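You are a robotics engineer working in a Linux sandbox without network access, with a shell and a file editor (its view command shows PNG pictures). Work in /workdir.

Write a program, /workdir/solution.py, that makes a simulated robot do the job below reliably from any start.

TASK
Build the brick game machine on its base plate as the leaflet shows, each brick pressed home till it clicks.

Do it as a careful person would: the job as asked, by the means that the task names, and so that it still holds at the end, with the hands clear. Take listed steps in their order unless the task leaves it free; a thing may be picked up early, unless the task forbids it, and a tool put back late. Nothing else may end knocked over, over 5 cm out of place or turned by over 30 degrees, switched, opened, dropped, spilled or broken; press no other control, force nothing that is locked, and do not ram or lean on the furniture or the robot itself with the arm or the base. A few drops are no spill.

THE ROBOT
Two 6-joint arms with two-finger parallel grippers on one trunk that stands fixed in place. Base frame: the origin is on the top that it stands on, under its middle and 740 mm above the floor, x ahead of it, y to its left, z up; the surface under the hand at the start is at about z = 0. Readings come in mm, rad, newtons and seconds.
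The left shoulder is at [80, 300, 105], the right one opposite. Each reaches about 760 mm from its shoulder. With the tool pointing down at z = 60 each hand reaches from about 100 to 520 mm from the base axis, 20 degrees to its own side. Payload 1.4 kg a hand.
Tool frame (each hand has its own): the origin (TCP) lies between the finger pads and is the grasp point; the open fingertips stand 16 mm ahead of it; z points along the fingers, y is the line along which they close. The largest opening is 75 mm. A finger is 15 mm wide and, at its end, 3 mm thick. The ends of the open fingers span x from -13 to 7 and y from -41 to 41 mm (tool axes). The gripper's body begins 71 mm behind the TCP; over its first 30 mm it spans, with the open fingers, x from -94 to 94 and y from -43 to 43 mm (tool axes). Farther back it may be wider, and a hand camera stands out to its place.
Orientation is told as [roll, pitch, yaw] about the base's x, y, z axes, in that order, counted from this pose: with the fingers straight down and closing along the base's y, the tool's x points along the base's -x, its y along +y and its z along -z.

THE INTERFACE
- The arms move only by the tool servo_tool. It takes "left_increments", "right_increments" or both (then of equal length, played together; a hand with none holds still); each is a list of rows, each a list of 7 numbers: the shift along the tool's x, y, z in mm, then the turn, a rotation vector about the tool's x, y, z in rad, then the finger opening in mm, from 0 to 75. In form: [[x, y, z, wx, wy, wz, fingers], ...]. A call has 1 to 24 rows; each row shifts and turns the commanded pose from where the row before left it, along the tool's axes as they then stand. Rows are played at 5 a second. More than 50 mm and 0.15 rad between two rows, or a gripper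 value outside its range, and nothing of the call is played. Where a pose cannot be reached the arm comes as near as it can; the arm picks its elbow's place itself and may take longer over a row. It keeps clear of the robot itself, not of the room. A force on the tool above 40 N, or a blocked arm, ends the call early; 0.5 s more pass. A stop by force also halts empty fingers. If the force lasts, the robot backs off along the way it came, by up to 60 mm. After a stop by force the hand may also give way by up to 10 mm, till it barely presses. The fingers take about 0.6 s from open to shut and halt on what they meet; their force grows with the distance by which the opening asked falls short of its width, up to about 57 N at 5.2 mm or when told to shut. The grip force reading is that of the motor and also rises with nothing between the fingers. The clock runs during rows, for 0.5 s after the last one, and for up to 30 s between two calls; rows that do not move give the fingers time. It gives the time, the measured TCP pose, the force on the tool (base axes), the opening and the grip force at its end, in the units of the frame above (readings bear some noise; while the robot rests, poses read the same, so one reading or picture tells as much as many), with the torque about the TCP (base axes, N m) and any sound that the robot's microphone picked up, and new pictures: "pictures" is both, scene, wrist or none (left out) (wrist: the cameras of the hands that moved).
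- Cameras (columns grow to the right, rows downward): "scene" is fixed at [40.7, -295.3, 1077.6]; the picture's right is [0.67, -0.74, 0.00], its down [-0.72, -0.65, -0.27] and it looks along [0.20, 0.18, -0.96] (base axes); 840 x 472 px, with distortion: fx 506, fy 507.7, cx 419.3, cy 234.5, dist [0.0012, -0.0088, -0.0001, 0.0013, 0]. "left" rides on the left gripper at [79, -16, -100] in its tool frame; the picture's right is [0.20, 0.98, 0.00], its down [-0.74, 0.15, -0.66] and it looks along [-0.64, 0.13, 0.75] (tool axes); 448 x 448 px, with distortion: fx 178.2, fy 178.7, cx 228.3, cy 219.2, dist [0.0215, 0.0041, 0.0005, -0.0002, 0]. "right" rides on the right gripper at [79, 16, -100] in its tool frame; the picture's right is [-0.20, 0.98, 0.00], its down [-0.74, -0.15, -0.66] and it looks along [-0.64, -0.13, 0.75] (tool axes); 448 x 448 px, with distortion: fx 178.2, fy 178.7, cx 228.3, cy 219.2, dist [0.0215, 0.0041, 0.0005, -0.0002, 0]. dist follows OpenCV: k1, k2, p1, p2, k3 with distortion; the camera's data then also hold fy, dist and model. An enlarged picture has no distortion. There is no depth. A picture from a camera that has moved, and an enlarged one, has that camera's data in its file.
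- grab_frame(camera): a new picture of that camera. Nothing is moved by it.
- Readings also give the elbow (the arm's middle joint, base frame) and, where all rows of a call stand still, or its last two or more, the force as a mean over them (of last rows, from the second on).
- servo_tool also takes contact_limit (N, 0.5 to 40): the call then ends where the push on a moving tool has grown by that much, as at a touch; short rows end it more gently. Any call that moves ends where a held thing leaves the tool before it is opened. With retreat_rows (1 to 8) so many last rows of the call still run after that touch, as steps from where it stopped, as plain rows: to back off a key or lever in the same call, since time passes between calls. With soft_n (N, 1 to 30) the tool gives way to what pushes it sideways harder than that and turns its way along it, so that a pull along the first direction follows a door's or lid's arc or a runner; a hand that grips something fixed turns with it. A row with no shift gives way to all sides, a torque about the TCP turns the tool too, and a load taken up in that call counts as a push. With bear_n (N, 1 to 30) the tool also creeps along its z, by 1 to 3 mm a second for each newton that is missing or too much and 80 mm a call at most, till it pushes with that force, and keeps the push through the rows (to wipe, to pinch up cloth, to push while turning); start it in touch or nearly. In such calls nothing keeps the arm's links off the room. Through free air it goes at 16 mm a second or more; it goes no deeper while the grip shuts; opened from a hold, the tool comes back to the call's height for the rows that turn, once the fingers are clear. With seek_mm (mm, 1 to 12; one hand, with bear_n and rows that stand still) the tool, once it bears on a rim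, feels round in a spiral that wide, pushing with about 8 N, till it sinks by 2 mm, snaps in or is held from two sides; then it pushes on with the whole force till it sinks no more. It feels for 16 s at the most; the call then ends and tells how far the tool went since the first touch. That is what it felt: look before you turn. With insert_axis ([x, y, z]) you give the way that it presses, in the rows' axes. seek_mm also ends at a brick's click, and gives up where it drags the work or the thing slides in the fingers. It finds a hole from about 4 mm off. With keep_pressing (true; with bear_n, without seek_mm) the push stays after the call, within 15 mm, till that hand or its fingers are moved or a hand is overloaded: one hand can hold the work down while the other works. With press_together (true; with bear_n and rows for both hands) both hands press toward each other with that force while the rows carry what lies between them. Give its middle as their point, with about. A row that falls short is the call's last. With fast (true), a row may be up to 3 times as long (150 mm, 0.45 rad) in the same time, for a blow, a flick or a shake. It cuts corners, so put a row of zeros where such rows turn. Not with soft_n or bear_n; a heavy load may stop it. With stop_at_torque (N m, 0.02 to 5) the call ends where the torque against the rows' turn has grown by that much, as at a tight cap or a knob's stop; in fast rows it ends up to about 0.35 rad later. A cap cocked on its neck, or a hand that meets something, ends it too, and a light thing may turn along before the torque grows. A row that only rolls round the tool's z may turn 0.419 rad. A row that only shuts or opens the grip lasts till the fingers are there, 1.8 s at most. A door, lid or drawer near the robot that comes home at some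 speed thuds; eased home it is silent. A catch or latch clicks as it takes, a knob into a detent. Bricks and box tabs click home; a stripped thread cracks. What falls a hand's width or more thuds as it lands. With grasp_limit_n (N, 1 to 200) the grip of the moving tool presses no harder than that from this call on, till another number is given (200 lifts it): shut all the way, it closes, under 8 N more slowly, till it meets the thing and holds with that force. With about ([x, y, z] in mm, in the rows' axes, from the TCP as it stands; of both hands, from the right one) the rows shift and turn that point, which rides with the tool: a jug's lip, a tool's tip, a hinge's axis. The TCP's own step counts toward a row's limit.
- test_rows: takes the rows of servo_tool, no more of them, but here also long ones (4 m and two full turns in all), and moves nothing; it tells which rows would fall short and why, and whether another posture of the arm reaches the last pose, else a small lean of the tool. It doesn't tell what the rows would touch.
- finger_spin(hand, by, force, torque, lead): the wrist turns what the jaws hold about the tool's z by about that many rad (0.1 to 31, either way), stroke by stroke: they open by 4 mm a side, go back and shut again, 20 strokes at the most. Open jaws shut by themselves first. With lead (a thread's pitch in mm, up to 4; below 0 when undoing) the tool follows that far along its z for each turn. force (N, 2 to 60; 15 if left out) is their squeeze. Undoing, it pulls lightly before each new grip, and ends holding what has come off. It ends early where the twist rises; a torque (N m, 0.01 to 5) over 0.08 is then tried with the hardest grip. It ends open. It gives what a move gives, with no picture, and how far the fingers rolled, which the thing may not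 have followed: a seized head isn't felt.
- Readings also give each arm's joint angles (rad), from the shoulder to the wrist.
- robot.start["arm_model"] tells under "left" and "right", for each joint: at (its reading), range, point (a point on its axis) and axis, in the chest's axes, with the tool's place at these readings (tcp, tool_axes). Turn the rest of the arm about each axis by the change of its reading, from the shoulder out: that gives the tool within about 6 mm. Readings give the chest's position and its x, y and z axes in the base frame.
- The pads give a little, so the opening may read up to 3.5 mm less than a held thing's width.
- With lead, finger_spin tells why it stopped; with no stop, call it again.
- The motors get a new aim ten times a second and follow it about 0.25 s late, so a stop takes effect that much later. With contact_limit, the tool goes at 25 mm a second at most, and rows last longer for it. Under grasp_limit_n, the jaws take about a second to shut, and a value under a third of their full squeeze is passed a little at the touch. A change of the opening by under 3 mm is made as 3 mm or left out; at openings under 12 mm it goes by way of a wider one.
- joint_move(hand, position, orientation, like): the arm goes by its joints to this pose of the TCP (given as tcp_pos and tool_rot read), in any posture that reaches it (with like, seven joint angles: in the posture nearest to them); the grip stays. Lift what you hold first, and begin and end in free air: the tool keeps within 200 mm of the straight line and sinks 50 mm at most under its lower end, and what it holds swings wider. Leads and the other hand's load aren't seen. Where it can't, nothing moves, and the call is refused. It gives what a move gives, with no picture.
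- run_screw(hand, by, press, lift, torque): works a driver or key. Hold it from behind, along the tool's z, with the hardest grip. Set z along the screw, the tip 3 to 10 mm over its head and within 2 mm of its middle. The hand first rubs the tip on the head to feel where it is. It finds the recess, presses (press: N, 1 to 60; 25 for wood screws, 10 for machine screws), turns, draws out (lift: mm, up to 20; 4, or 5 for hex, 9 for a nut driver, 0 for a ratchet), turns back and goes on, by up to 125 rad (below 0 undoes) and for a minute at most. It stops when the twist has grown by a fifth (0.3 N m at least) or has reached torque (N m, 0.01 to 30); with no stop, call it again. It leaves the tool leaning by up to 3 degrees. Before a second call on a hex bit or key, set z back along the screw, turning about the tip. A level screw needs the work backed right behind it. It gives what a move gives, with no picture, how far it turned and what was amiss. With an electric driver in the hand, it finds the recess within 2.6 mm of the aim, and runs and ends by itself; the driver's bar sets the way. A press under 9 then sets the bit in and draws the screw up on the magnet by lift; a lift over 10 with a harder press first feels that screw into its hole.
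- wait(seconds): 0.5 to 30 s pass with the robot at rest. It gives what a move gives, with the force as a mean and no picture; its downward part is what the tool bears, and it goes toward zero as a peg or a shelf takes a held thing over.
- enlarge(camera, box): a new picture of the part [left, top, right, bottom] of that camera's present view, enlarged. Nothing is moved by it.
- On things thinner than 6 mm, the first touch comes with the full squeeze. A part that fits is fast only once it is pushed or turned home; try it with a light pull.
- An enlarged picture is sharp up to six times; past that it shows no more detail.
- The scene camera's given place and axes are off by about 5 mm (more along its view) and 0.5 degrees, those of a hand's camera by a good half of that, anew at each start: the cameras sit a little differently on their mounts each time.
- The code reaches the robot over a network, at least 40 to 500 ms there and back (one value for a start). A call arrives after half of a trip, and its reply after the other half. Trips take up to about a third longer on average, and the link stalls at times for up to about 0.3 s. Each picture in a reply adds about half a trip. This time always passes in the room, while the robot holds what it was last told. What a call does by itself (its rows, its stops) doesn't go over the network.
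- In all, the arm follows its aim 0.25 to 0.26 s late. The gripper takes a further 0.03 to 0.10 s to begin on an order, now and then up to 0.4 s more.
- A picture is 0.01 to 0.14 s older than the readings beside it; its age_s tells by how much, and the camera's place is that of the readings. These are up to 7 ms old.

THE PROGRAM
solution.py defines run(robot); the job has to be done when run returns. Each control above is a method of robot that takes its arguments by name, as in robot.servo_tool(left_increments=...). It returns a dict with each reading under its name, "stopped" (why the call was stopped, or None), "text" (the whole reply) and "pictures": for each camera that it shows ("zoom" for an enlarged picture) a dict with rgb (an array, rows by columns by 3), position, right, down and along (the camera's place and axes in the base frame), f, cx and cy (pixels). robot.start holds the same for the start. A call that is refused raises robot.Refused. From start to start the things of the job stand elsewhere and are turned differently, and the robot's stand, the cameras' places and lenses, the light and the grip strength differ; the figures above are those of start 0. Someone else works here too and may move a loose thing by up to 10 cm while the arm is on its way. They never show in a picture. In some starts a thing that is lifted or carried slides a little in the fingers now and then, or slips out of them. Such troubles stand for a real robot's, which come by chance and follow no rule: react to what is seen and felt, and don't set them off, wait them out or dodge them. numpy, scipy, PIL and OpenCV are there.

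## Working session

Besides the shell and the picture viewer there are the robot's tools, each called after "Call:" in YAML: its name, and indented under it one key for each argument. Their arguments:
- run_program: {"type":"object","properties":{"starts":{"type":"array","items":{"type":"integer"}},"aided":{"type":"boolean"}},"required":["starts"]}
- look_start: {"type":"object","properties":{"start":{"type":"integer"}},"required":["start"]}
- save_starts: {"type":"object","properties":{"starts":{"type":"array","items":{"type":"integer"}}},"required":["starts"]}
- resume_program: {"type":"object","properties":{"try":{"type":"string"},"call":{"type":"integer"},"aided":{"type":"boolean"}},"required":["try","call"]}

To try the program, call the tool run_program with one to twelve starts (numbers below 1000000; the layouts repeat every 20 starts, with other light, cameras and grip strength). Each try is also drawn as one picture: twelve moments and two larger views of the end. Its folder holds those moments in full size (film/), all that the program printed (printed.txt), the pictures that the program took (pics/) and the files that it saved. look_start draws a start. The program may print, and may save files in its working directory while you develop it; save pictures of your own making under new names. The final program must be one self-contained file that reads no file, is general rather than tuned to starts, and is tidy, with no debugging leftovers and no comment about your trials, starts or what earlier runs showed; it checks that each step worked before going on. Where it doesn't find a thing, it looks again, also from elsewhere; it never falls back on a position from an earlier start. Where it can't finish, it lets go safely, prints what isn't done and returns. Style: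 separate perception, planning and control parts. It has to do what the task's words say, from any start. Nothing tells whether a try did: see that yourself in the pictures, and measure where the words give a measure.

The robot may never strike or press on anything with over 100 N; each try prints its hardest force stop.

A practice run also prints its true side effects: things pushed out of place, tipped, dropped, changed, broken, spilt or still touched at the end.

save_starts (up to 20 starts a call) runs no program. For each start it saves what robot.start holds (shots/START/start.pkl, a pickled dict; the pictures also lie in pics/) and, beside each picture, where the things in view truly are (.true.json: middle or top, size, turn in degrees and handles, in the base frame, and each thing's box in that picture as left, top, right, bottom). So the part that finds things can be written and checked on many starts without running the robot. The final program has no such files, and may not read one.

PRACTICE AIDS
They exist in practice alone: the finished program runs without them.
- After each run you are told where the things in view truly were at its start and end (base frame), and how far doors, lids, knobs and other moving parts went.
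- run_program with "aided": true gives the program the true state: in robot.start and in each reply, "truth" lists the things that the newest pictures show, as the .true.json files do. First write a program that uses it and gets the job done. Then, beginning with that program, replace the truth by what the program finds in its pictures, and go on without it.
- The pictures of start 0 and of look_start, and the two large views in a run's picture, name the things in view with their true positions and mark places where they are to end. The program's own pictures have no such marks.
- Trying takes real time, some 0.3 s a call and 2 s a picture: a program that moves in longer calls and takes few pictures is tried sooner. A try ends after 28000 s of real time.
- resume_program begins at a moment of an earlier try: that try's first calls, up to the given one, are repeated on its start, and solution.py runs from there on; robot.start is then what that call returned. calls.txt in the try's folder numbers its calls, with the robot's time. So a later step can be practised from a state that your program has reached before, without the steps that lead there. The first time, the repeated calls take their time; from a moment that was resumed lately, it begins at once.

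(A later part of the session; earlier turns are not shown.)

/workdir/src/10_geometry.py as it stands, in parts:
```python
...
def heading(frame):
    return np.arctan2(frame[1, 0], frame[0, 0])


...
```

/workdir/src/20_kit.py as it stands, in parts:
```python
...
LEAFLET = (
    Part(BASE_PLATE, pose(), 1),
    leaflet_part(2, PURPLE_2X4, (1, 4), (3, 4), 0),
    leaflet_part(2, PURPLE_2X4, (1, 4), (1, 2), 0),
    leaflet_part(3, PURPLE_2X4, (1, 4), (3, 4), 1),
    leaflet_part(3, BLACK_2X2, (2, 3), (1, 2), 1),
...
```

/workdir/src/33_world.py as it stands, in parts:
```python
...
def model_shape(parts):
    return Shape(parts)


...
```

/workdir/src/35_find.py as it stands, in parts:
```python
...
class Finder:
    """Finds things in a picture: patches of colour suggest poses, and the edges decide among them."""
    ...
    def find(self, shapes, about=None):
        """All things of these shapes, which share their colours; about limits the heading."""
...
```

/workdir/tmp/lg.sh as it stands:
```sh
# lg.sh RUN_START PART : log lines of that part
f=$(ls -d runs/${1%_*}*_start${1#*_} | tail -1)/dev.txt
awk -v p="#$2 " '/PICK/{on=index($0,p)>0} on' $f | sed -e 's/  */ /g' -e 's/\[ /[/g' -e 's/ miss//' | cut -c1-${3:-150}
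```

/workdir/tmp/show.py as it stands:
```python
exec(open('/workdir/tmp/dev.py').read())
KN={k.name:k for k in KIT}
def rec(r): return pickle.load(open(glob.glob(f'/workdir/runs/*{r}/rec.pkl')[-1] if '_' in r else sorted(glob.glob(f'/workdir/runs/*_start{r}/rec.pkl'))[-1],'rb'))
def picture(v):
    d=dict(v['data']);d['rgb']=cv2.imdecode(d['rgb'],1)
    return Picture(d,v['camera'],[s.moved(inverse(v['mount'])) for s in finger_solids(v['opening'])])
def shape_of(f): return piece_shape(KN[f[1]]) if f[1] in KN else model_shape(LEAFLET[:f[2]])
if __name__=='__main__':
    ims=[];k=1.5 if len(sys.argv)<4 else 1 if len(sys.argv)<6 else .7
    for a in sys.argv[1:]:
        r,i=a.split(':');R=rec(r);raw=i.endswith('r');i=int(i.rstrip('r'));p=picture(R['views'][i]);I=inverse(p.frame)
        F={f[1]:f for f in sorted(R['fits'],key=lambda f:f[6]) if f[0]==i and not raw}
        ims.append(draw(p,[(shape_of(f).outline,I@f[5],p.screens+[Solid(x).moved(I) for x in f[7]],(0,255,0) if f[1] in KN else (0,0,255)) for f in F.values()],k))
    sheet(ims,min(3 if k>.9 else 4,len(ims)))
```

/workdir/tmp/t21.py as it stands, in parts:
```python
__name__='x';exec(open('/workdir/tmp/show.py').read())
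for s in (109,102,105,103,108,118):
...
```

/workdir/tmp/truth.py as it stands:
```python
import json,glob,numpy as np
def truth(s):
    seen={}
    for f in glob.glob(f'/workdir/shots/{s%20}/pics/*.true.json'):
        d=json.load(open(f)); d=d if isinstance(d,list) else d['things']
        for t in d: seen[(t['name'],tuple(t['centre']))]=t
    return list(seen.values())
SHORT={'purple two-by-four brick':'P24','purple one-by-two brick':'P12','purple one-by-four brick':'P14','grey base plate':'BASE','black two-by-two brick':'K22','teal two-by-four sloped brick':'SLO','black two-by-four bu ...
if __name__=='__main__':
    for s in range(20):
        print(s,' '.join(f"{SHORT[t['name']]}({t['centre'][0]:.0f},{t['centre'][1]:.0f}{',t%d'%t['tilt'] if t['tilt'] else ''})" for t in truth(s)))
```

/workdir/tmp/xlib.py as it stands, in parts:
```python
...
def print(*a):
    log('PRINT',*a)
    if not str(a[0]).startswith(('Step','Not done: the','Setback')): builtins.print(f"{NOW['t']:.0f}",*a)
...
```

View /workdir/runs/034_start276/film.png

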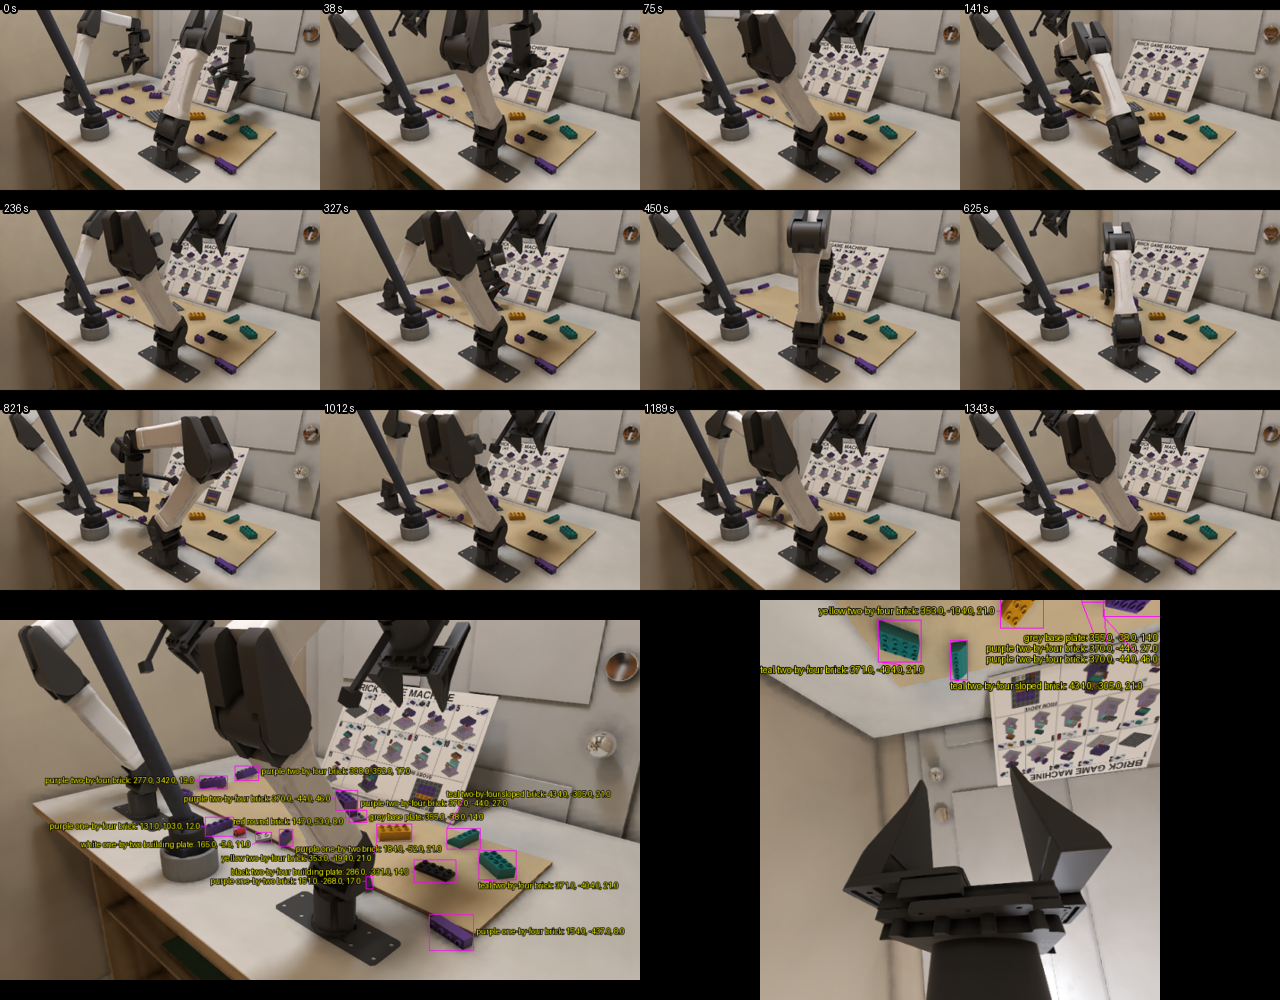

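```bash
cd /workdir && cat > tmp/t50.py <<'E'
exec(open('/workdir/tmp/show.py').read().split("if __name__")[0])
R=rec('034_start276')
for i,v in enumerate(R['views'][:44]):
    p=picture(v)
    f=Finder(p,None,[]).find([model_shape(LEAFLET[:1])])
    f=[t for t in f if t.score>.6]
    if f: print(i,v['hand'],[(t.frame[:3,3].round(),round(np.degrees(heading(t.frame))%90),round(t.score,2)) for t in f])
sys.path.insert(0,'tmp')
from truth import *
print([ (t['centre']) for t in truth(276) if 'base' in t['name']])
E
python3 tmp/t50.py; cat src/15_arm_model.py | sed -n 60,122p; cat src/33_world.py
```

```text
3 right [(array([257., -72.,   1.]), 68, np.float64(0.83))]
9 right [(array([260., -65.,   7.]), 68, np.float64(0.75))]
10 right [(array([249., -65.,   5.]), 68, np.float64(0.87))]
12 right [(array([254., -70.,   4.]), 68, np.float64(0.74))]
13 right [(array([251., -77.,  -0.]), 68, np.float64(0.74))]
18 left [(array([265., -75.,  16.]), 71, np.float64(0.86))]
22 left [(array([254., -72.,   9.]), 71, np.float64(0.99))]
23 left [(array([255., -64.,   6.]), 71, np.float64(0.96))]
25 left [(array([263., -51.,   3.]), 71, np.float64(0.77))]
28 left [(array([258., -65.,  11.]), 71, np.float64(0.86))]
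29 left [(array([266., -61.,  -1.]), 70, np.float64(0.97))]
30 left [(array([331., -38.,  -3.]), 71, np.float64(0.74))]
33 right [(array([357., -57.,   3.]), 67, np.float64(0.84))]
34 right [(array([352., -43.,  -3.]), 68, np.float64(0.71))]
35 right [(array([354., -42.,   3.]), 67, np.float64(0.76))]
[[265.0, -69.0, 14.0]]
        pitch = np.arctan2(local[0, 2], local[2, 2]) % (2 * np.pi)
        roll = heading(rot(-X * sideways) @ rot(-Y * pitch) @ local)
        out = np.hypot(x, y) - self.shoulder - self.wrist * np.sin(pitch)
        up = z - self.wrist * np.cos(pitch)
        cosine = (out ** 2 + up ** 2 - self.upper_arm ** 2 - self.forearm ** 2) / (2 * self.upper_arm * self.forearm)
        if abs(cosine) > 1:
            return None
        bend = np.arccos(cosine)
        lean = np.arctan2(out, up) - np.arctan2(self.forearm * np.sin(bend), self.upper_arm + self.forearm * cosine)
        elbow = bend - self.crook
        return np.array([self.mirror * bearing, lean, elbow, pitch - lean - elbow,
                         np.pi / 2 + self.mirror * sideways, self.mirror * roll])

    def slack(self, q):
        """Angle left to the nearest joint limit; a nearly straight elbow counts as one."""
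        if q is None:
            return -1.0
        return min((q - self.limits[:, 0]).min(), (self.limits[:, 1] - q).min(), q[2] + self.crook - 0.3)


def tool_pose(position, yaw=0.0, pitch=0.0, roll=0.0):
    return pose(rot(Z * yaw) @ rot(Y * pitch) @ rot(X * roll) @ TOOL_DOWN, position)


def finger_solids(opening, sections=3):
    """Both fingers in the tool frame, section by section from the tips."""
    return [Solid([(x, side * (opening / 2 + y), z) for z, back, thickness in FINGER_SECTIONS[k:k + 2]
                   for x in (back, 6.5) for y in (0, thickness)])
            for k in range(sections) for side in (-1, 1)]


class Calibration:
    """Where tool and hand camera truly are, given the motors' angles and the way each last pushed."""

    GEAR_PLAY = np.array([2.4, 0.8, 0.6, 2.0, 1.7, 1.2]) * 1e-3
    SAG_PER_MM = np.array([0, 8, 10, 0, 0, 0]) * 1e-3 / 300
    USUAL_ERROR = np.array([4.5, 5.0, 3.0, 0.025, 0.04, 0.045])
    HAND_CENTRE = np.array([-44.0, 0, -130.0])

    def __init__(self, chain, mount):
        self.chain = chain
        middle = chain.solve(tool_pose(chain.base + [290, 0, -25]))
        self._usual_offsets = np.linalg.solve(chain.jacobian(middle), np.diag(self.USUAL_ERROR))
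        self.set_mount(mount)

    def set_mount(self, mount):
        self._measured_mount = mount
        self.adjust(np.zeros(9))

    def adjust(self, values):
        """Takes the tool's error amid the workspace, then a turn of the camera about the fingertips, in usual sizes."""
        self.offsets = self._usual_offsets @ values[:6]
        self.mount = shift(TIP * Z) @ turn(values[6:] * 0.004) @ shift(-TIP * Z) @ self._measured_mount

    def deviation(self, q):
        return self.offsets - self.SAG_PER_MM * self.chain.jacobian(q, self.HAND_CENTRE)[2]

    def tool(self, q, push=0.0):
        return self.chain.forward(q + self.deviation(q) - self.GEAR_PLAY * push)

    def solve(self, tool):
        q = self.chain.solve(tool)
        return None if q is None else q - self.deviation(q)


# =============================================================================
# What is known of the table
# =============================================================================

def block(frame, low, high):
    """A box as its middle's pose and its half sizes."""
    low, high = np.array(low, float), np.array(high, float)
    return frame @ shift((low + high) / 2), (high - low) / 2


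def solids(blocks):
    return [Solid(box(-half, half)).moved(frame) for frame, half in blocks]


@dataclass
class Rest:
    """A way to lie on a level top."""
    frame: np.ndarray  # with the thing's centre at the origin
    height: float      # of the centre
    headings: list     # turns about the vertical in which it looks different
    rarity: float


class Shape:
    """Joined parts: a single piece, or the model as far as it is built."""

    def __init__(self, parts):
        self.parts, self.kind = parts, parts[0].kind
        self.outline = Outline.of_parts(parts)
        self.extremes = np.concatenate([apply(part.frame, part.kind.extremes) for part in parts])
        self.extremes = self.extremes[ConvexHull(self.extremes).vertices]
        self.centre = (self.extremes.min(0) + self.extremes.max(0)) / 2
        self.screens = [Solid(part.kind.extremes).moved(part.frame) for part in parts[-8:]]
        self.blocks, self.lumps = [], []
        stud = np.r_[ring(10) * STUD_RADIUS, ring(10) * STUD_RADIUS + STUD_HEIGHT * Z]
        for part in parts:
            corners, studs, radius = part.kind.solid.corners, part.kind.studs, STUD_RADIUS * (X + Y)
            self.blocks += [block(part.frame, corners.min(0), corners.max(0)),
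                            block(part.frame, studs.min(0) - radius, studs.max(0) + radius + STUD_HEIGHT * Z)]
            self.lumps += [apply(part.frame, lump) for lump in (corners, *(studs[:, None] + stud))]
        self.rests = [self._rest(ORIGIN, self.kind.symmetry if len(parts) == 1 else 1, 0)]
        if self.kind is not BASE_PLATE:
            self.rests.append(self._rest(np.pi * X, self.kind.symmetry, 0.2))
        self.all_rests = list(self.rests)
        if self.kind.height == BRICK_HEIGHT:
            sides = [self._rest(np.pi / 2 * side, 1, 0.04) for side in (X, Y, -X, -Y, 1.5 * X)]
            self.rests += sides[:{1: 5, 2: 2}.get(self.kind.symmetry, 1)]
            self.all_rests += sides[:4]

    def plus(self, part):
        return model_shape(tuple(each for each in LEAFLET if each in self.parts or each is part))

    def minus(self, parts):
        return model_shape(tuple(each for each in self.parts if each not in parts))

    def uncovered(self):
        """The parts on the base plate of which a stud shows."""
        return [part for part in self.parts[1:]
                if norm(apply(part.frame, part.kind.studs)[:, None] - self.outline.studs).min() < 1]

    def _rest(self, tipping, symmetry, rarity):
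        frame = turn(tipping) @ shift(-self.centre)
        headings = np.linspace(0, 2 * np.pi / symmetry, {1: 28, 2: 14, 4: 12}.get(symmetry, 1), endpoint=False)
        return Rest(frame, -apply(frame, self.extremes)[:, 2].min(), headings, rarity)


@functools.cache
def piece_shape(kind):
    return Shape((Part(kind, pose()),))


def lookalikes(kind):
    """The shapes of all pieces that have this kind's colour."""
    return [piece_shape(other) for other in KIT if other.colour == kind.colour]


@functools.cache
def model_shape(parts):
    return Shape(parts)


@dataclass(eq=False)
class Thing:
    shape: Shape
    frame: np.ndarray
    score: float = 0.0
    seen_closely: bool = False

    @property
    def kind(self):
        return self.shape.kind

    @property
    def centre(self):
        return apply(self.frame, self.shape.centre)

    @property
    def extremes(self):
        return apply(self.frame, self.shape.extremes)

    @property
    def footprint(self):
        return cv2.convexHull(np.float32(self.extremes[:, :2]))

    @property
    def blocks(self):
        return [(self.frame @ frame, half) for frame, half in self.shape.blocks]

    def coincides(self, other, reach):
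        """Whether the two are likely one and the same, or cannot both be there."""
        overlap, _ = cv2.intersectConvexConvex(self.footprint, other.footprint)
        if overlap > 0.4 * min(cv2.contourArea(self.footprint), cv2.contourArea(other.footprint)):
            return True
        return self.kind.look == other.kind.look and norm((self.centre - other.centre)[:2]) < reach


@dataclass
class Board:
    """The board that the work lies on; its sides run along the table's."""
    low: np.ndarray
    high: np.ndarray

    def inside(self, points):
        """How far within its edges the points lie."""
        return np.minimum(points[..., :2] - self.low, self.high - points[..., :2]).min(-1)

    def height(self, points):
        return BOARD_HEIGHT * (self.inside(points) > 0)

    def before_leaflet(self, point):
        """Below 0 for a point where the leaflet stands."""
        return max(self.high[0] + 25 - point[0], abs(point[1] - (self.low[1] + self.high[1]) / 2) - 330)

    def supports(self, point):
        """Height and lean of what may bear a piece near this point: board, table or the board's edge."""
        depths = np.r_[point[:2] - self.low, self.high - point[:2]]
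        options = [(BOARD_HEIGHT, ORIGIN)] * int(depths.min() > -15) + [(0.0, ORIGIN)] * int(depths.min() < 10)
        for depth, axis in zip(depths, (-Y, X, Y, -X)):
            if depth < 15 and depths.min() > -45:
                options += [(0.6 * BOARD_HEIGHT, axis * angle) for angle in (0.2, 0.38)]
        return options


@dataclass
class World:
    board: Board = None
    model: Thing = None
    pieces: list = field(default_factory=list)

    @property
    def things(self):
        return self.pieces + [self.model] * (self.model is not None)

    def renew(self, pieces):
        """Newly seen pieces take the place of those known there."""
        self.pieces = [old for old in self.pieces if not any(new.coincides(old, 35) for new in pieces)] + pieces

    def settle(self):
        """Raises pieces that seem sunk into table or board, as a picture shows distance poorly."""
        for piece in self.pieces:
            points = piece.extremes
            depth = (BOARD_HEIGHT * (self.board.inside(points) > 6) - points[:, 2]).max()
            piece.frame = shift(max(depth, 0) * Z) @ piece.frame
```

```bash
cd /workdir && sh tmp/lg.sh 034_264 5 230 | grep -v "found \[\]" | awk '!/found/ || n++<8' | head -60
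```

```text
[743 c397 v119] PICK #5 purple 1x2 brick [121. -431. 12.] y11 t0 s0.93 right own 8 cost 15.9 facing 3 pitch 0.30 studs True skew 0.00 None
[748 c399 v120] found ['purple 1x2 brick [122. -431. 13.] y11 t1 s0.78']
[755 c403 v120] SHORT ["right hand out of reach, approached as far as the arm can: row 1 (row 1: the arm would meet the robot's body; short by 3.0 mm and 0.017 rad)"] ['align', 'nudge', '<lambda>']
[779 c421 v124] SHORT ["right hand out of reach, approached as far as the arm can: row 2 (row 2: the arm would meet the robot's body; short by 9.0 mm and 0.017 rad)"] ['pick_up', 'close_in', 'relax']
[779 c421 v124] grasp err [11.99 -2.02 3.19 0.62 6.79 0.65] pulses 11 s0.72
[781 c422 v124] STOPPED stopped in row 1 (right hand): the force on the tool passed its limit at 66 N (the readings are from after the stop); the commanded pose is now the measured one ['stops so far: 1, the hardest at 66 N', 'sto
[781 c422 v124] PRINT Setback: the right arm was stopped: stopped in row 1 (right hand): the force on the tool passed its limit at 66 N (the readings are from after the stop); the commanded pose is now the measured one
[804 c430 v124] allows True
[804 c430 v124] PICK #5 purple 1x2 brick [122. -431. 13.] y11 t0 s0.93 right own 8 cost 16.6 facing 3 pitch 0.30 studs True skew 0.00 None
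[808 c432 v125] found ['purple 1x2 brick [118. -409. 14.] y9 t0 s0.73']
[808 c432 v125] PRINT Setback: the purple 1x2 brick does not lie as it was seen before
[826 c436 v125] allows True
[826 c436 v125] PICK #5 purple 1x2 brick [157. -310. 13.] y60 t0 s0.85 right own 0 cost 18.4 facing 3 pitch 0.15 studs True skew 0.00 None
[830 c437 v125] SHORT ["right hand out of reach, approached as far as the arm can: row 10 (row 10: the arm would meet the robot's body; short by 14.0 mm and 0.07 rad)"] ['travel', '_go', 'follow']
[831 c439 v126] look_around
[858 c446 v128] found ['purple 1x2 brick [161. -312. 16.] y61 t1 s0.81', 'purple 1x2 brick [116. -416. 15.] y9 t1 s0.73']
[858 c446 v128] PRINT Setback: the purple 1x2 brick does not lie as it was seen before
[880 c452 v128] allows False
[882 c454 v128] allows False
[884 c456 v128] allows True
[884 c456 v128] PICK #5 purple 1x2 brick [161. -312. 16.] y61 t1 s0.81 right own 8 cost 21.0 facing 0 pitch 0.52 studs False skew 0.00 [130. 80. 0.]
[907 c470 v129] SHORT ["right hand out of reach, approached as far as the arm can: row 3 (row 3: the arm would meet the robot's body; short by 4.0 mm and 0.0 rad)"] ['pick_up', 'close_in', 'slide']
[908 c471 v129] PRINT Setback: the right arm fell short of its aim
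[931 c479 v129] allows False
[934 c481 v129] allows False
[935 c483 v129] allows False
[937 c485 v129] allows False
[939 c487 v129] allows False
[941 c489 v129] allows False
[943 c491 v129] allows False
[945 c493 v129] allows False
[947 c495 v129] allows False
[949 c497 v129] allows False
[951 c499 v129] allows False
[954 c501 v129] allows False
[955 c503 v129] allows False
[957 c505 v129] allows False
[959 c507 v129] allows False
[962 c509 v129] allows False
[964 c511 v129] allows False
[966 c513 v129] allows False
[968 c515 v129] allows False
[970 c517 v129] allows False
[972 c519 v129] allows False
[974 c521 v129] allows False
[976 c523 v129] allows False
[978 c525 v129] allows False
[980 c527 v129] allows False
[982 c529 v129] allows False
[984 c531 v129] allows False
[986 c533 v129] allows False
[988 c535 v129] allows False
[990 c537 v129] allows False
[992 c539 v129] allows False
[994 c541 v129] allows False
[996 c543 v129] allows False
[998 c545 v129] allows False
[1000 c547 v129] allows False
[1003 c549 v129] allows False
[1005 c551 v129] allows False
```

```bash
cd /workdir && cat src/50_space.py
```

```text
# =============================================================================
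# Planning: free space, routes and viewpoints
# =============================================================================

PARKED = np.array([0, -0.55, 1.55, 1.4, np.pi / 2, 0])
DRAWN_BACK = np.array([-0.25, 1.6, 1.4, np.pi / 2])
HIGHEST_PIECE = 40.0
LEAST_WIDTH = 430.0
LEAST_SLACK = 0.07
HARDEST_PRESS = 34.0
NO_LOAD = np.zeros((0, 3))
SURVEY_BOXES = [(left, 0, left + 216, 216) for left in (0, 116, 232)]


def pressing_aim(chain, q, point, force):
    """The joint aims that make a point of the tool press straight down."""
    return q - chain.jacobian(q, point)[2] * force / JOINT_STIFFNESS


def table_cells(side, near, far):
    """Places in front of the robot that lie between near and far to one side."""
    cells = np.array([(x, side * y, 10.0) for x in range(50, 560, 20) for y in np.arange(near, far, 20)]).reshape(-1, 3)
    feet = (cells[:, 0] < 125) & (np.abs(np.abs(cells[:, 1]) - 300) < 115)
    return cells[~feet & (norm(cells) > 85)]


@functools.cache
def hand_balls(opening, side):
    """Balls (x, y, z, radius) in the tool frame that cover fingers, gripper, camera and wrist."""
    levels, backs, thicknesses = np.array(FINGER_SECTIONS)[::-1].T
    balls = []
    for z in (16, 13, 9, 4, -2, -9, -18, -29, -42, -52):
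        back, thickness = np.interp(z, levels, backs), np.interp(z, levels, thicknesses)
        balls += [(x, way * (opening / 2 + y), z, (TIP - z) / 20)
                  for x in np.linspace(back, 6.5, 3 if z > 0 else 6) for y in (0, thickness) for way in (-1, 1)]
    balls += [(x, y, z, 12) for x in (-86, -58, -30, -2) for y in (-36, -12, 12, 36) for z in (-70, -95)]
    balls += [(-44, 0, z, radius) for z, radius in ((-125, 36), (-166, 46), (-205, 46))]
    balls += [(85, -16 * side, -107, 19), (55, -12 * side, -120, 12), (25, -8 * side, -130, 14)]
    return np.array(balls, float)


def link_balls(chain, q):
    """Balls that cover elbow and forearm; the forearm's tube starts beside the elbow's axis."""
    (_, shoulder, elbow, wrist, *_), axes, _ = chain.skeleton(q)
    corner = wrist - rot(-axes[1] * chain.crook) @ (wrist - elbow) * np.cos(chain.crook)
    return np.c_[[(shoulder + 2 * elbow) / 3, elbow, *np.linspace(corner, wrist, 5)], [42, 55, 48, 38, 38, 38, 50]]


def link_block(start, end, across, radius):
    along = unit(end - start)
    return block(pose(np.c_[np.cross(across, along), across, along], start),
                 [-radius, -radius, 0], [radius, radius, norm(end - start)])


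def arm_blocks(chain, q):
    """Upper arm, forearm and hand."""
    points, axes, tool = chain.skeleton(q)
    return [link_block(points[1], points[2], axes[1], 40), link_block(points[2], points[3], axes[1], 40),
            block(tool, [-100, -70, -260], [105, 70, 20])]


def stand_blocks(arms):
    """The camera pole and the arms' feet, amply."""
    blocks = [block(pose(), [-52, -52, 0], [52, 52, 45]), block(pose(), [-150, -40, 0], [35, 40, 900])]
    for arm in arms:
        foot = shift(arm.chain.base * (X + Y))
        blocks += [block(foot, [-38, -102, 0], [38, 102, 10]), block(foot, [-38, -38, 0], [38, 38, 60]),
                   block(foot, [-52, -52, 60], [56, 52, 140])]
    return blocks


def stand_gaps(chain, points):
    """How far the points lie outside of the margin that the robot keeps from its feet, shoulders and pole."""
    def beyond(*excesses):
        return np.sqrt(sum(np.maximum(excess, 0) ** 2 for excess in excesses))

    x, y, z = points.T
    ahead, aside = np.abs(x - chain.base[0]), np.abs(np.abs(y) - abs(chain.base[1]))
    return np.min([beyond(ahead - 38, aside - 102, z - 10) - 16, beyond(np.hypot(ahead, aside) - 38, z - 130) - 20,
                   beyond(np.hypot(x, y) - 40, z - 30) - 17, beyond(x + 0.1 * z, np.abs(y)) - 30,
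                   beyond(x, np.abs(y) - 200, z - 90) - 20], 0)


def upper_arm_gaps(shoulder, elbow, points):
    along = np.clip((points - shoulder) @ (elbow - shoulder) / norm(elbow - shoulder) ** 2, 0, 1)
    return norm(points - shoulder - np.outer(along, elbow - shoulder)) - 34


def room_blocks(world):
    """Table, board, and bounds that keep the hands off the leaflet and the walls."""
    far, board = 2000, world.board
    if board is None:
        blocks = [block(pose(), [-far] * 3, [far, far, HIGHEST_PIECE])]
        foot, half_width, right, left = [480, 0, 0], far, -LEAST_WIDTH, LEAST_WIDTH
    else:
        blocks = [block(pose(), [-far] * 3, [far, far, 0]), block(pose(), [*board.low, -far], [*board.high, BOARD_HEIGHT])]
        foot, half_width = [board.high[0] + 30, (board.low[1] + board.high[1]) / 2, 0], 235
        right, left = min(board.low[1] - 140, -LEAST_WIDTH), max(board.high[1] + 140, LEAST_WIDTH)
    leaflet = block(shift(foot) @ turn(0.25 * Y), [0, -half_width, 0], [far, half_width, far])
    return blocks + [leaflet, block(pose(), [foot[0] + 130, -far, 0], [far] * 3),
                     block(pose(), [-far, left, 0], [far] * 3), block(pose(), [-far] * 3, [far, right, far])]


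class Blocks:
    """Boxes, stacked for quick measuring."""

    def __init__(self, blocks):
        frames = np.array([frame for frame, _ in blocks])
        self.axes, self.halves = frames[:, :3, :3], np.array([half for _, half in blocks])[:, None]
        self.middles = frames[:, None, :3, 3] @ self.axes

    def distances(self, points):
        beyond = np.abs(points @ self.axes - self.middles) - self.halves
        outside = np.maximum(beyond, 0)
        deepest = np.maximum(np.maximum(beyond[..., 0], beyond[..., 1]), beyond[..., 2])
        return (np.sqrt(np.einsum("bni,bni->bn", outside, outside)) + np.minimum(deepest, 0)).min(0)

    def clearance(self, frame, balls):
        return (self.distances(apply(frame, balls[:, :3])) - balls[:, 3]).min()


class Space:
    """The room that one arm has among the given things, which are widened by a margin."""

    def __init__(self, arm, arms, world, things, margin=0.0):
        self.arm = arm
        blocks = room_blocks(world) + [each for thing in things for each in thing.blocks]
        blocks = [(frame, half + margin * (1 - np.abs(frame[2, :3]))) for frame, half in blocks]
        self.room = Blocks(blocks)
        self.other_arm = Blocks([each for other in arms if other is not arm for each in arm_blocks(other.chain, PARKED)])

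    def posture(self, tool, slack=LEAST_SLACK):
        q = self.arm.calibration.solve(tool)
        return q if self.arm.chain.slack(q) >= slack else None

    def clearance(self, q, opening, load=NO_LOAD):
        return min(self.room_clearance(q, opening, load), self.own_clearance(q, opening))

    def room_clearance(self, q, opening, load=NO_LOAD):
        """The least gap between the surroundings and the arm with the points of its load."""
        balls = np.r_[hand_balls(round(opening), self.arm.side), np.c_[load, np.zeros(len(load))]]
        return min(self.room.clearance(self.arm.calibration.tool(q), balls),
                   self.room.clearance(pose(), link_balls(self.arm.chain, q)))

    def own_clearance(self, q, opening):
        """Roughly how much hand and forearm have to spare before the robot stops them short of itself."""
        chain, hand = self.arm.chain, hand_balls(round(opening), self.arm.side)
        (_, shoulder, elbow, *_), _, tool = chain.skeleton(q)
        points, radii = np.split(np.r_[np.c_[apply(tool, hand[:, :3]), hand[:, 3]], link_balls(chain, q)[2:]], [3], 1)
        gaps = np.minimum(stand_gaps(chain, points), self.other_arm.distances(points)) - radii[:, 0]
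        return min(gaps.min(), (upper_arm_gaps(shoulder, elbow, points[:len(hand)]) - hand[:, 3]).min())

    def route(self, start, goal, opening, load=NO_LOAD):
        """Postures that lead from start to goal, over things or drawn back where need be."""
        def detours(q):
            lifted = [q + lift * np.array([0, -1, 0.3, 0, 0, 0]) for lift in (0.12, 0.3)]
            drawn_back = np.r_[q[0], DRAWN_BACK, q[5]]
            return [[], lifted[:1], lifted[1:], [drawn_back], [lifted[0], drawn_back]]

        def travel(path):
            return np.r_[0, np.cumsum(norm(np.diff(path, axis=0) * [350, 350, 300, 220, 170, 100]))]

        def shortfall(path):
            marks = travel(path)
            for gone in np.arange(8, marks[-1], 16):
                q = np.array([np.interp(gone, marks, column) for column in path.T])
                wanted = min(22, first + 0.15 * gone, last + 0.15 * (marks[-1] - gone)) - 2
                yield wanted - self.clearance(q, opening, load)

        first, last = (self.clearance(q, opening, load) for q in (start, goal))
        paths = [np.array([start, *out, *back[::-1], goal]) for out in detours(start) for back in detours(goal)]
        for path in sorted(paths, key=lambda path: travel(path)[-1]):
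            if all(missing <= 0 for missing in shortfall(path)):
                return list(path[1:])
        return list(min(paths, key=lambda path: sum(max(missing, 0) for missing in shortfall(path)))[1:])

    def viewpoints(self, centre, distance, asides=(0, 0.55, -0.55)):
        """Postures that show a point in the free half of the hand's picture, the steepest view first."""
        mount = self.arm.calibration.mount
        bearing = np.arctan2(*(centre - self.arm.chain.base)[1::-1])
        tools = [tool_pose(ORIGIN, bearing, lean, sway) @ turn(Z * roll) for lean in np.arange(-1.0, 0.45, 0.2)
                 for sway in np.arange(-0.6, 0.65, 0.2) for roll in np.arange(-2.4, 2.5, 0.6)]
        for aside in asides:
            sight = mount[:3, :3] @ unit(np.array([aside, -0.52, 1]))
            for tool in sorted(tools, key=lambda tool: tool[2, :3] @ sight):
                tool[:3, 3] = centre - tool[:3, :3] @ (mount[:3, 3] + distance * sight)
                q = self.posture(tool) if tool[2, :3] @ sight < -0.5 else None
                if q is not None and self.clearance(q, FULL_OPENING) > 20:
                    yield q

    def cover(self, cells, variant=0):
        """Few postures, each with a box of the hand's picture, that together show the cells from above."""
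        arm, lens, random = self.arm, Picture(self.arm.lens, pose()), np.random.default_rng(variant)
        room = Solid(box([-58, -58, 0], [58, 58, 140])).moved(shift(arm.chain.base * (X + Y)))
        fingers = [solid.moved(inverse(arm.calibration.mount)) for solid in finger_solids(FULL_OPENING, 2)]
        shots = []
        for q in random.uniform([-1.3, -0.7, 1.0, 1.2, 0.8, -1.9], [1.7, 0.4, 2.1, 1.45, 2.35, 1.9], (1800, 6)):
            if arm.chain.forward(q)[2, 3] < 110 or self.clearance(q, FULL_OPENING) < 20:
                continue
            camera = arm.calibration.tool(q) @ arm.calibration.mount
            seen, eye = apply(inverse(camera), cells), camera[:3, 3]
            good = (norm(seen) < 450) & (eye[2] > 0.72 * norm(seen)) & ~room.blocks(cells, eye, 0)
            for finger in fingers:
                good &= ~finger.blocks(seen, ORIGIN, 12)
            pixels, margin = lens.project(seen), 36 * lens.f / np.maximum(seen[:, 2:], 1)
            shots += [(q, area, good & ((pixels - margin > area[:2]) & (pixels + margin < area[2:])).all(1))
                      for area in SURVEY_BOXES]
        shown, chosen = np.array([shot[2] for shot in shots]), []
        while shown.sum(1).max() > 1:
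            best = shown.sum(1).argmax()
            chosen.append(shots[best][:2])
            shown = shown[:, ~shown[best]]
        return sorted(chosen, key=lambda shot: (shot[0][5] > 0, shot[0][0] * np.sign(shot[0][5])))

    def diverse_viewpoints(self, centre, count, distances):
        """Views of a point from postures that differ as much as they can, the steepest view first."""
        options = []
        for distance in distances:
            if len(options) < 5 * count:
                options += itertools.islice(self.viewpoints(centre, distance, (-0.2, 0.2)), 50 * count)
        options, chosen = np.array(options), options[:1]
        while len(chosen) < min(count, len(options)):
            chosen.append(options[norm((options[:, None] - chosen) * [2, 2, 2, 2, 2, 1]).min(1).argmax()])
        return chosen

    def release_pose(self, held, opening, spots):
        """The tool's pose that lays the held piece on the first spot it can, tipped as little as need be."""
        for spot, tip in itertools.product(spots, sorted(np.arange(-0.4, 0.41, 0.1), key=abs)):
            tool = spot @ inverse(held.frame) @ shift(held.centre) @ turn(tip * Y) @ shift(-held.centre)
            tool[2, 3] += apply(spot, held.shape.extremes)[:, 2].min() - apply(tool, held.extremes)[:, 2].min()
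            q = self.posture(tool, 0.05)
            if q is not None and self.posture(shift(30 * Z) @ tool, 0.05) is not None and self.clearance(q, opening) > -2:
                return tool
        return None

    def fingertip_pose(self, point, along):
        """The tool's pose to press down on a point of a row of studs with the shut fingers, or None."""
        options = []
        for yaw, pitch, roll in itertools.product(np.arange(4) * np.pi / 2, np.arange(-0.8, 0.65, 0.2), (0, -0.4, 0.4)):
            tool = tool_pose(ORIGIN, along + yaw, pitch, roll)
            tip = np.array([np.clip(-30 * pitch, FINGER_SECTIONS[0][1], 6.5), 0, TIP])
            tool[:3, 3] = point - apply(tool, tip)
            q, above = self.posture(tool), self.posture(shift(20 * Z) @ tool)
            if q is None or above is None or self.arm.chain.slack(pressing_aim(self.arm.chain, q, tip, HARDEST_PRESS)) < 0.03:
                continue
            if self.clearance(self.arm.calibration.solve(shift(4 * Z) @ tool), 0) > 2:
                options.append((norm(self.arm.chain.jacobian(q, tip)[2, 3:]) + 60 * (yaw % np.pi > 1) + 50 * abs(pitch), tool))
        return min(options, key=lambda option: option[0], default=(0, None))[1]
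```

```bash
cd /workdir && cat src/55_grasps.py
```

```text
# =============================================================================
# Planning: grasps, and the way of each piece from the table to its place
# =============================================================================

STANDOFF = 42.0
SET_DOWN_COST = 6.0
EASY_COST = 13.0


@dataclass(eq=False)
class Grasp:
    tool: np.ndarray  # in the piece's frame
    width: float
    facing: int       # the side of the piece that the camera is on
    pitch: float      # lean of the tool about the line along which the fingers close
    on_studs: bool = False
    skew: tuple = (0, 0, 0)  # the turn that the closing fingers will give the piece

    @property
    def across(self):
        """The piece's axis between the faces that are gripped."""
        return rot(self.skew).T @ self.tool[:3, 1]

    @property
    def opening(self):
        """For the approach. A grasp of the studs begins with the fingertips on the piece's top."""
        return self.width + 4 if self.on_studs else min(FULL_OPENING, self.width + 14 + 22 * norm(self.skew))

    @property
    def release(self):
        return self.width + (2.5 if self.on_studs else 6)


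def facings(kind):
    """Index, yaw and gripped width for each side that a piece can be taken from."""
    count = 16 if kind.form == "round" else 4
    for index in range(count):
        if index % 2 or kind.form != "slope":
            yield index, 2 * np.pi * index / count, 2 * kind.half[1 - index % 2]


def tip_corners(tool):
    return apply(tool, [(x, 0, TIP) for x in (FINGER_SECTIONS[0][1], 6.5)])


def engaged_studs(part):
    """The studs that the part is pressed onto, in its own frame."""
    studs = apply(inverse(part.frame), np.concatenate([apply(other.frame, other.kind.studs) for other in LEAFLET]))
    return studs[(np.abs(studs) < [*part.kind.half, 1]).all(1)]


@functools.cache
def building_grasps(part):
    """Grasps from above whose pads lie over the middle of the studs that take the part."""
    kind, middle = part.kind, engaged_studs(part).mean(0)
    loads = [middle, -middle] if norm(middle) > 1 else [middle]
    grasps = []
    for (facing, yaw, width), pitch, load in itertools.product(facings(kind), np.arange(-0.75, 0.5, 0.15), loads):
        holds = [(width, 5, 8.5, False) if kind.height == BRICK_HEIGHT else (width, 2, 1.5, False)]
        if len(kind.studs) == 2 and facing % 2 and abs(pitch) < 0.35:
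            holds.append((PITCH + 2 * STUD_RADIUS, 1.5, kind.height + 0.6, True))
        for gripped, pad, lowest, on_studs in holds:
            tool = tool_pose(load, yaw, pitch)
            tool = tool @ shift([-0.5, -load @ tool[:3, 1], pad - TIP])
            tool[2, 3] += lowest - tip_corners(tool)[:, 2].min()
            grasps.append(Grasp(tool, gripped, facing, pitch, on_studs))
    return grasps


@functools.cache
def moving_grasps(kind):
    """Grasps from all around, with the fingertips short of the faces that the piece may lie on."""
    inner = Solid(box([*-kind.half, 0], [*kind.half, kind.height])).planes
    inner[:, 3] += np.where(np.abs(inner[:, 2]) > 0.5, 1.0 if kind.height == PLATE_HEIGHT else 6.0, 4.0)
    grasps = []
    for (facing, yaw, width), pitch in itertools.product(facings(kind), np.radians(np.arange(-180, 180, 10))):
        tool = tool_pose(kind.centre, yaw, pitch) @ shift([-0.5, 0, 4 - TIP])
        ahead = inner[inner[:, :3] @ tool[:3, 2] > 0.3]
        excess = (tip_corners(tool) @ ahead[:, :3].T + ahead[:, 3]) / (ahead[:, :3] @ tool[:3, 2])
        grasps.append(Grasp(tool @ shift(-Z * max(0, excess.max())), width, facing, pitch))
    return grasps


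def skewed(grasps, piece):
    """For a piece in a tight place: the narrow grasps, turned a little about the vertical."""
    middle = shift(piece.kind.centre)
    return [replace(grasp, tool=middle @ turn(skew) @ inverse(middle) @ grasp.tool, skew=skew)
            for grasp in grasps if grasp.width < 40 for skew in np.outer([-0.35, -0.18, 0.18, 0.35], piece.frame[2, :3])]


def away_from_neighbours(part, others):
    """The level way, in the model's axes, that leads from the part away from those beside it."""
    def blocked(way):
        points = apply(part.frame, part.kind.studs * (X + Y) + PLATE_HEIGHT / 4 * Z) + way * PITCH * 0.6
        return any((other.kind.solid.distance(apply(inverse(other.frame), points)) < 0).any() for other in others)

    return sum((-way for way in (X, Y, -X, -Y) if blocked(way)), ORIGIN)


def filled(parts, point):
    return any(part.kind.solid.distance(apply(inverse(part.frame), point)) < 0.5 for part in parts)


def juts_out(part):
    """Whether there is air below the studs that take the part, so that a hard push would pry its bearer off."""
    foot = apply(part.frame, engaged_studs(part)[0])
    return not all(filled(LEAFLET, foot - depth * Z) for depth in np.arange(1, foot[2], PLATE_HEIGHT))


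def rising_forces(part):
    """A light touch, then small steps from where the part's studs may go in up to what they can need."""
    count = len(engaged_studs(part))
    most = min(7 + 5 * count, 6 + 3.5 * count if juts_out(part) else HARDEST_PRESS)
    return [3.5, *np.arange(max(2 * count + 1, 5), most - 0.5, 1 + count / 2), most]


@dataclass(eq=False)
class PressingSpot:
    part: Part
    top: np.ndarray  # in the model's frame
    forces: np.ndarray


def pressing_spots(parts):
    """Where fingertips can press the parts home, the newest first and each one's middle before its ends."""
    for part in parts[:0:-1]:
        studs = engaged_studs(part)
        if juts_out(part):
            groups, forces = studs[:, None], np.arange(3, 10, 1.5)
        else:
            groups = [studs] + [studs[studs[:, 0] * way > 0] for way in (-1, 1)]
            forces = np.arange(4, min(14 + 3.5 * len(studs), HARDEST_PRESS + 1), 5)
        for group in groups:
            top = apply(part.frame, group.mean(0) + (part.kind.height + STUD_HEIGHT) * Z)
            if not filled(parts, top):
                yield PressingSpot(part, top, forces)


def free_places(arms, world, without=None):
    """Level places with room around them: one that both arms reach, and one before each arm."""
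    things = [thing for thing in world.things if thing is not without]
    places = np.concatenate([table_cells(side, 0, 380) for side in HANDS.values()])
    places[:, 2] = world.board.height(places)
    places = places[(np.abs(world.board.inside(places)) > 52) & (places[:, 0] < world.board.high[0])]
    room = Blocks([each for thing in things for each in thing.blocks] + stand_blocks(arms)).distances(places)
    merit = np.minimum(room, 85) + 0.4 * np.minimum(norm(places - world.model.frame[:3, 3]), 190) - 1000 * (room < 45)
    strain = [0.3 * np.maximum(np.abs(norm(places - arm.chain.base) - 340) - 60, 0) for arm in arms]
    return places[sorted({(merit - each).argmax() for each in (np.max(strain, 0), *strain)})]


def spots_at(places, rests):
    return [shift(place + rest.height * Z) @ turn(Z * angle) @ rest.frame
            for rest in rests for place in places for angle in np.arange(12) * np.pi / 6]


def spots_as_held(arms, world, arm):
    """Where the piece in this arm's hand could be laid, the least change of posture first."""
    def change(spot):
        q = arm.calibration.solve(spot @ inverse(arm.held.frame))
        return np.inf if q is None else norm(q - arm.q) + 3 * (1 - spot[2, 2])

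    return sorted(spots_at(free_places(arms, world), arm.held.shape.all_rests), key=change)


@dataclass
class Move:
    """Take a piece, then build it in or, if a spot is given, set it down there."""
    cost: float
    piece: Thing
    arm: object
    grasp: Grasp
    spot: np.ndarray = None


def cheapest_first(moves):
    return sorted((move for move in moves if move.cost < np.inf), key=lambda move: move.cost)


def least_cost(moves):
    return min((move.cost for move in moves), default=np.inf)


class Planner:
    """Plans for one part of the leaflet in the world as it now stands. Moves like those tried before cost more."""

    def __init__(self, arms, world, part, tried=()):
        self.arms, self.world, self.part, self.kind, self.tried = arms, world, part, part.kind, tried
        self.exact = {arm: Space(arm, arms, world, world.things) for arm in arms}
        self.open_side = away_from_neighbours(part, world.model.shape.parts)
        self.building_cost = functools.cache(self._building_cost)

    def seat(self, arm, tool_in_piece, release, lenient=False):
        """Cost and pose of the best of the equal ways to seat a piece that is held like this."""
        slack = LEAST_SLACK - 0.03 * lenient
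        space, load = self.exact[arm], engaged_studs(self.part).mean(0)
        best = np.inf, None
        for target in equal_poses(self.kind, self.part.frame):
            tool = self.world.model.frame @ target @ tool_in_piece
            point = apply(inverse(target @ tool_in_piece) @ self.part.frame, load)
            off_load = abs((apply(tool, point) - apply(tool, (TIP - 4) * Z)) @ np.cross(Z, tool[:3, 1]))
            q = space.posture(tool, slack)
            if off_load > 6.5 or q is None or space.posture(shift(30 * Z) @ tool, slack) is None:
                continue
            aim = pressing_aim(arm.chain, q, point, HARDEST_PRESS)
            gap = space.clearance(q, release)
            if arm.chain.slack(aim) > slack - 0.04 and gap > -0.9 * lenient:
                cost = (norm(arm.chain.jacobian(q, point)[2, 3:]) / 60) ** 2 + 2 / (1 + gap) + off_load / 4
                to_eye = (target @ tool_in_piece)[:3, :3] @ unit(arm.calibration.mount[:3, 3] - point)
                poor_view = 30 * max(0, 0.55 - to_eye[2]) + 5 * max(0, -to_eye @ self.open_side)
                best = min(best, (cost + 0.15 / arm.chain.slack(q) + poor_view, target), key=lambda option: option[0])
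        return best

    def _building_cost(self, arm, grasp):
        return self.seat(arm, grasp.tool, grasp.release)[0] + 3 * grasp.on_studs + (grasp.width > 40)

    def _handicap(self, arm, grasp, frame):
        likeness = [(0.4 + 0.6 * np.exp(-(wrap(move.grasp.pitch - grasp.pitch) / 0.3) ** 2))
                    * (1 if norm(move.piece.frame[:3, 3] - frame[:3, 3]) < 30 else 0.6)
                    for move in self.tried if move.arm is arm and move.grasp.facing == grasp.facing]
        return sum(likeness) ** 2

    def _hold_cost(self, space, frame, grasp):
        tool, opening = frame @ grasp.tool, grasp.opening
        lean, roll = 1 + tool[2, 2], abs(tool[2, 1])
        if lean > 0.5 or roll > (0.2 if self.kind.form == "round" else 0.47) or grasp.on_studs and frame[2, 2] < 0.995:
            return np.inf
        q, above = space.posture(tool), space.posture(shift(STANDOFF * Z) @ tool)
        if q is None or above is None or space.room_clearance(q, opening) < -3:
            return np.inf
        gap = space.room_clearance(space.arm.calibration.solve(shift(3 * Z) @ tool), opening)
        own_gap = min(space.own_clearance(q, opening), space.own_clearance(above, opening))
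        if gap < 0.5 or own_gap < -10 or space.room_clearance(above, opening) < 3:
            return np.inf
        awkward = 4 * lean + roll * (30 if self.kind.height == PLATE_HEIGHT else 8) + 8 * norm(grasp.skew)
        cramped = 6 / (1 + gap) + max(0, 25 - own_gap) / 2.5 + 0.1 / space.arm.chain.slack(q)
        return awkward + cramped + self._handicap(space.arm, grasp, frame)

    def _holds(self, spaces, frame, grasps):
        """The cost of each arm and grasp that can take a piece lying at this pose."""
        costs = {(space.arm, grasp): self._hold_cost(space, frame, grasp) for space in spaces for grasp in grasps}
        return {hold: cost for hold, cost in costs.items() if cost < np.inf}

    def _direct(self, spaces, piece):
        holds = self._holds(spaces, piece.frame, building_grasps(self.part))
        return [Move(cost + self.building_cost(*hold), piece, *hold) for hold, cost in holds.items()]

    def _by_way_of_table(self, spaces, piece):
        """The first moves of series that set the piece down once, twice or three times before it is built in."""
        def first_moves(holds, goals):
            for (arm, grasp), cost in holds.items():
                options = [(to_go + there_cost + 20 * wrap(grasp.pitch - other.pitch) ** 2, spot)
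                           for to_go, spot, there in goals for (other_arm, other), there_cost in there.items()
                           if arm is other_arm and grasp.facing == other.facing and abs(wrap(grasp.pitch - other.pitch)) < 0.36]
                to_go, spot = min(options, key=lambda option: option[0], default=(np.inf, None))
                yield Move(cost + SET_DOWN_COST + to_go, piece, arm, grasp, spot)

        places, grasps = free_places(self.arms, self.world, piece), moving_grasps(self.kind)
        start = self._holds(spaces, piece.frame, grasps + skewed(grasps, piece))
        goals = [(least_cost(self._direct(spaces, Thing(piece.shape, spot))), spot)
                 for spot in spots_at(places, piece.shape.rests[:1])]
        goals = [(cost, spot, self._holds(spaces, spot, grasps)) for cost, spot in goals if cost < np.inf]
        yield list(first_moves(start, goals))
        if start:
            stops = [(spot, self._holds(spaces, spot, grasps)) for spot in spots_at(places, piece.shape.all_rests)]
            for _ in range(2):
                goals = [(least_cost(first_moves(holds, goals)), spot, holds) for spot, holds in stops]
                yield list(first_moves(start, goals))

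    def moves(self):
        """Moves with any of the pieces of the part's kind, the best first."""
        spaces = {piece: [Space(arm, self.arms, self.world, [t for t in self.world.things if t is not piece], 2.0)
                          for arm in self.arms] for piece in self.world.pieces if piece.kind is self.kind}
        direct = {piece: self._direct(spaces[piece], piece) for piece in spaces}
        yield from cheapest_first(move for moves in direct.values() for move in moves if move.cost <= EASY_COST)
        for piece in sorted(direct, key=lambda piece: least_cost(direct[piece])):
            others = [move for move in direct[piece] if move.cost > EASY_COST]
            for detours in self._by_way_of_table(spaces[piece], piece):
                yield from cheapest_first(others + detours)
                others = []


def best_heading(arms, world):
    """The base plate's pose, of its four equal ones, in which the parts are easiest to seat."""
    def effort(frame):
        total = 0
        for count, part in enumerate(LEAFLET[1:], 1):
            planner = Planner(arms, World(world.board, Thing(model_shape(LEAFLET[:count]), frame)), part)
            grasps = [grasp for grasp in building_grasps(part) if grasp.facing < 4 and -0.7 < grasp.pitch < 0.2]
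            costs = [min(planner.building_cost(arm, grasp) for grasp in grasps) for arm in arms]
            total += min(*costs, 100) + 0.3 * min(max(costs), 10)
        return total - 8 * frame[0, 1]

    return min(equal_poses(BASE_PLATE, world.model.frame), key=effort)
```

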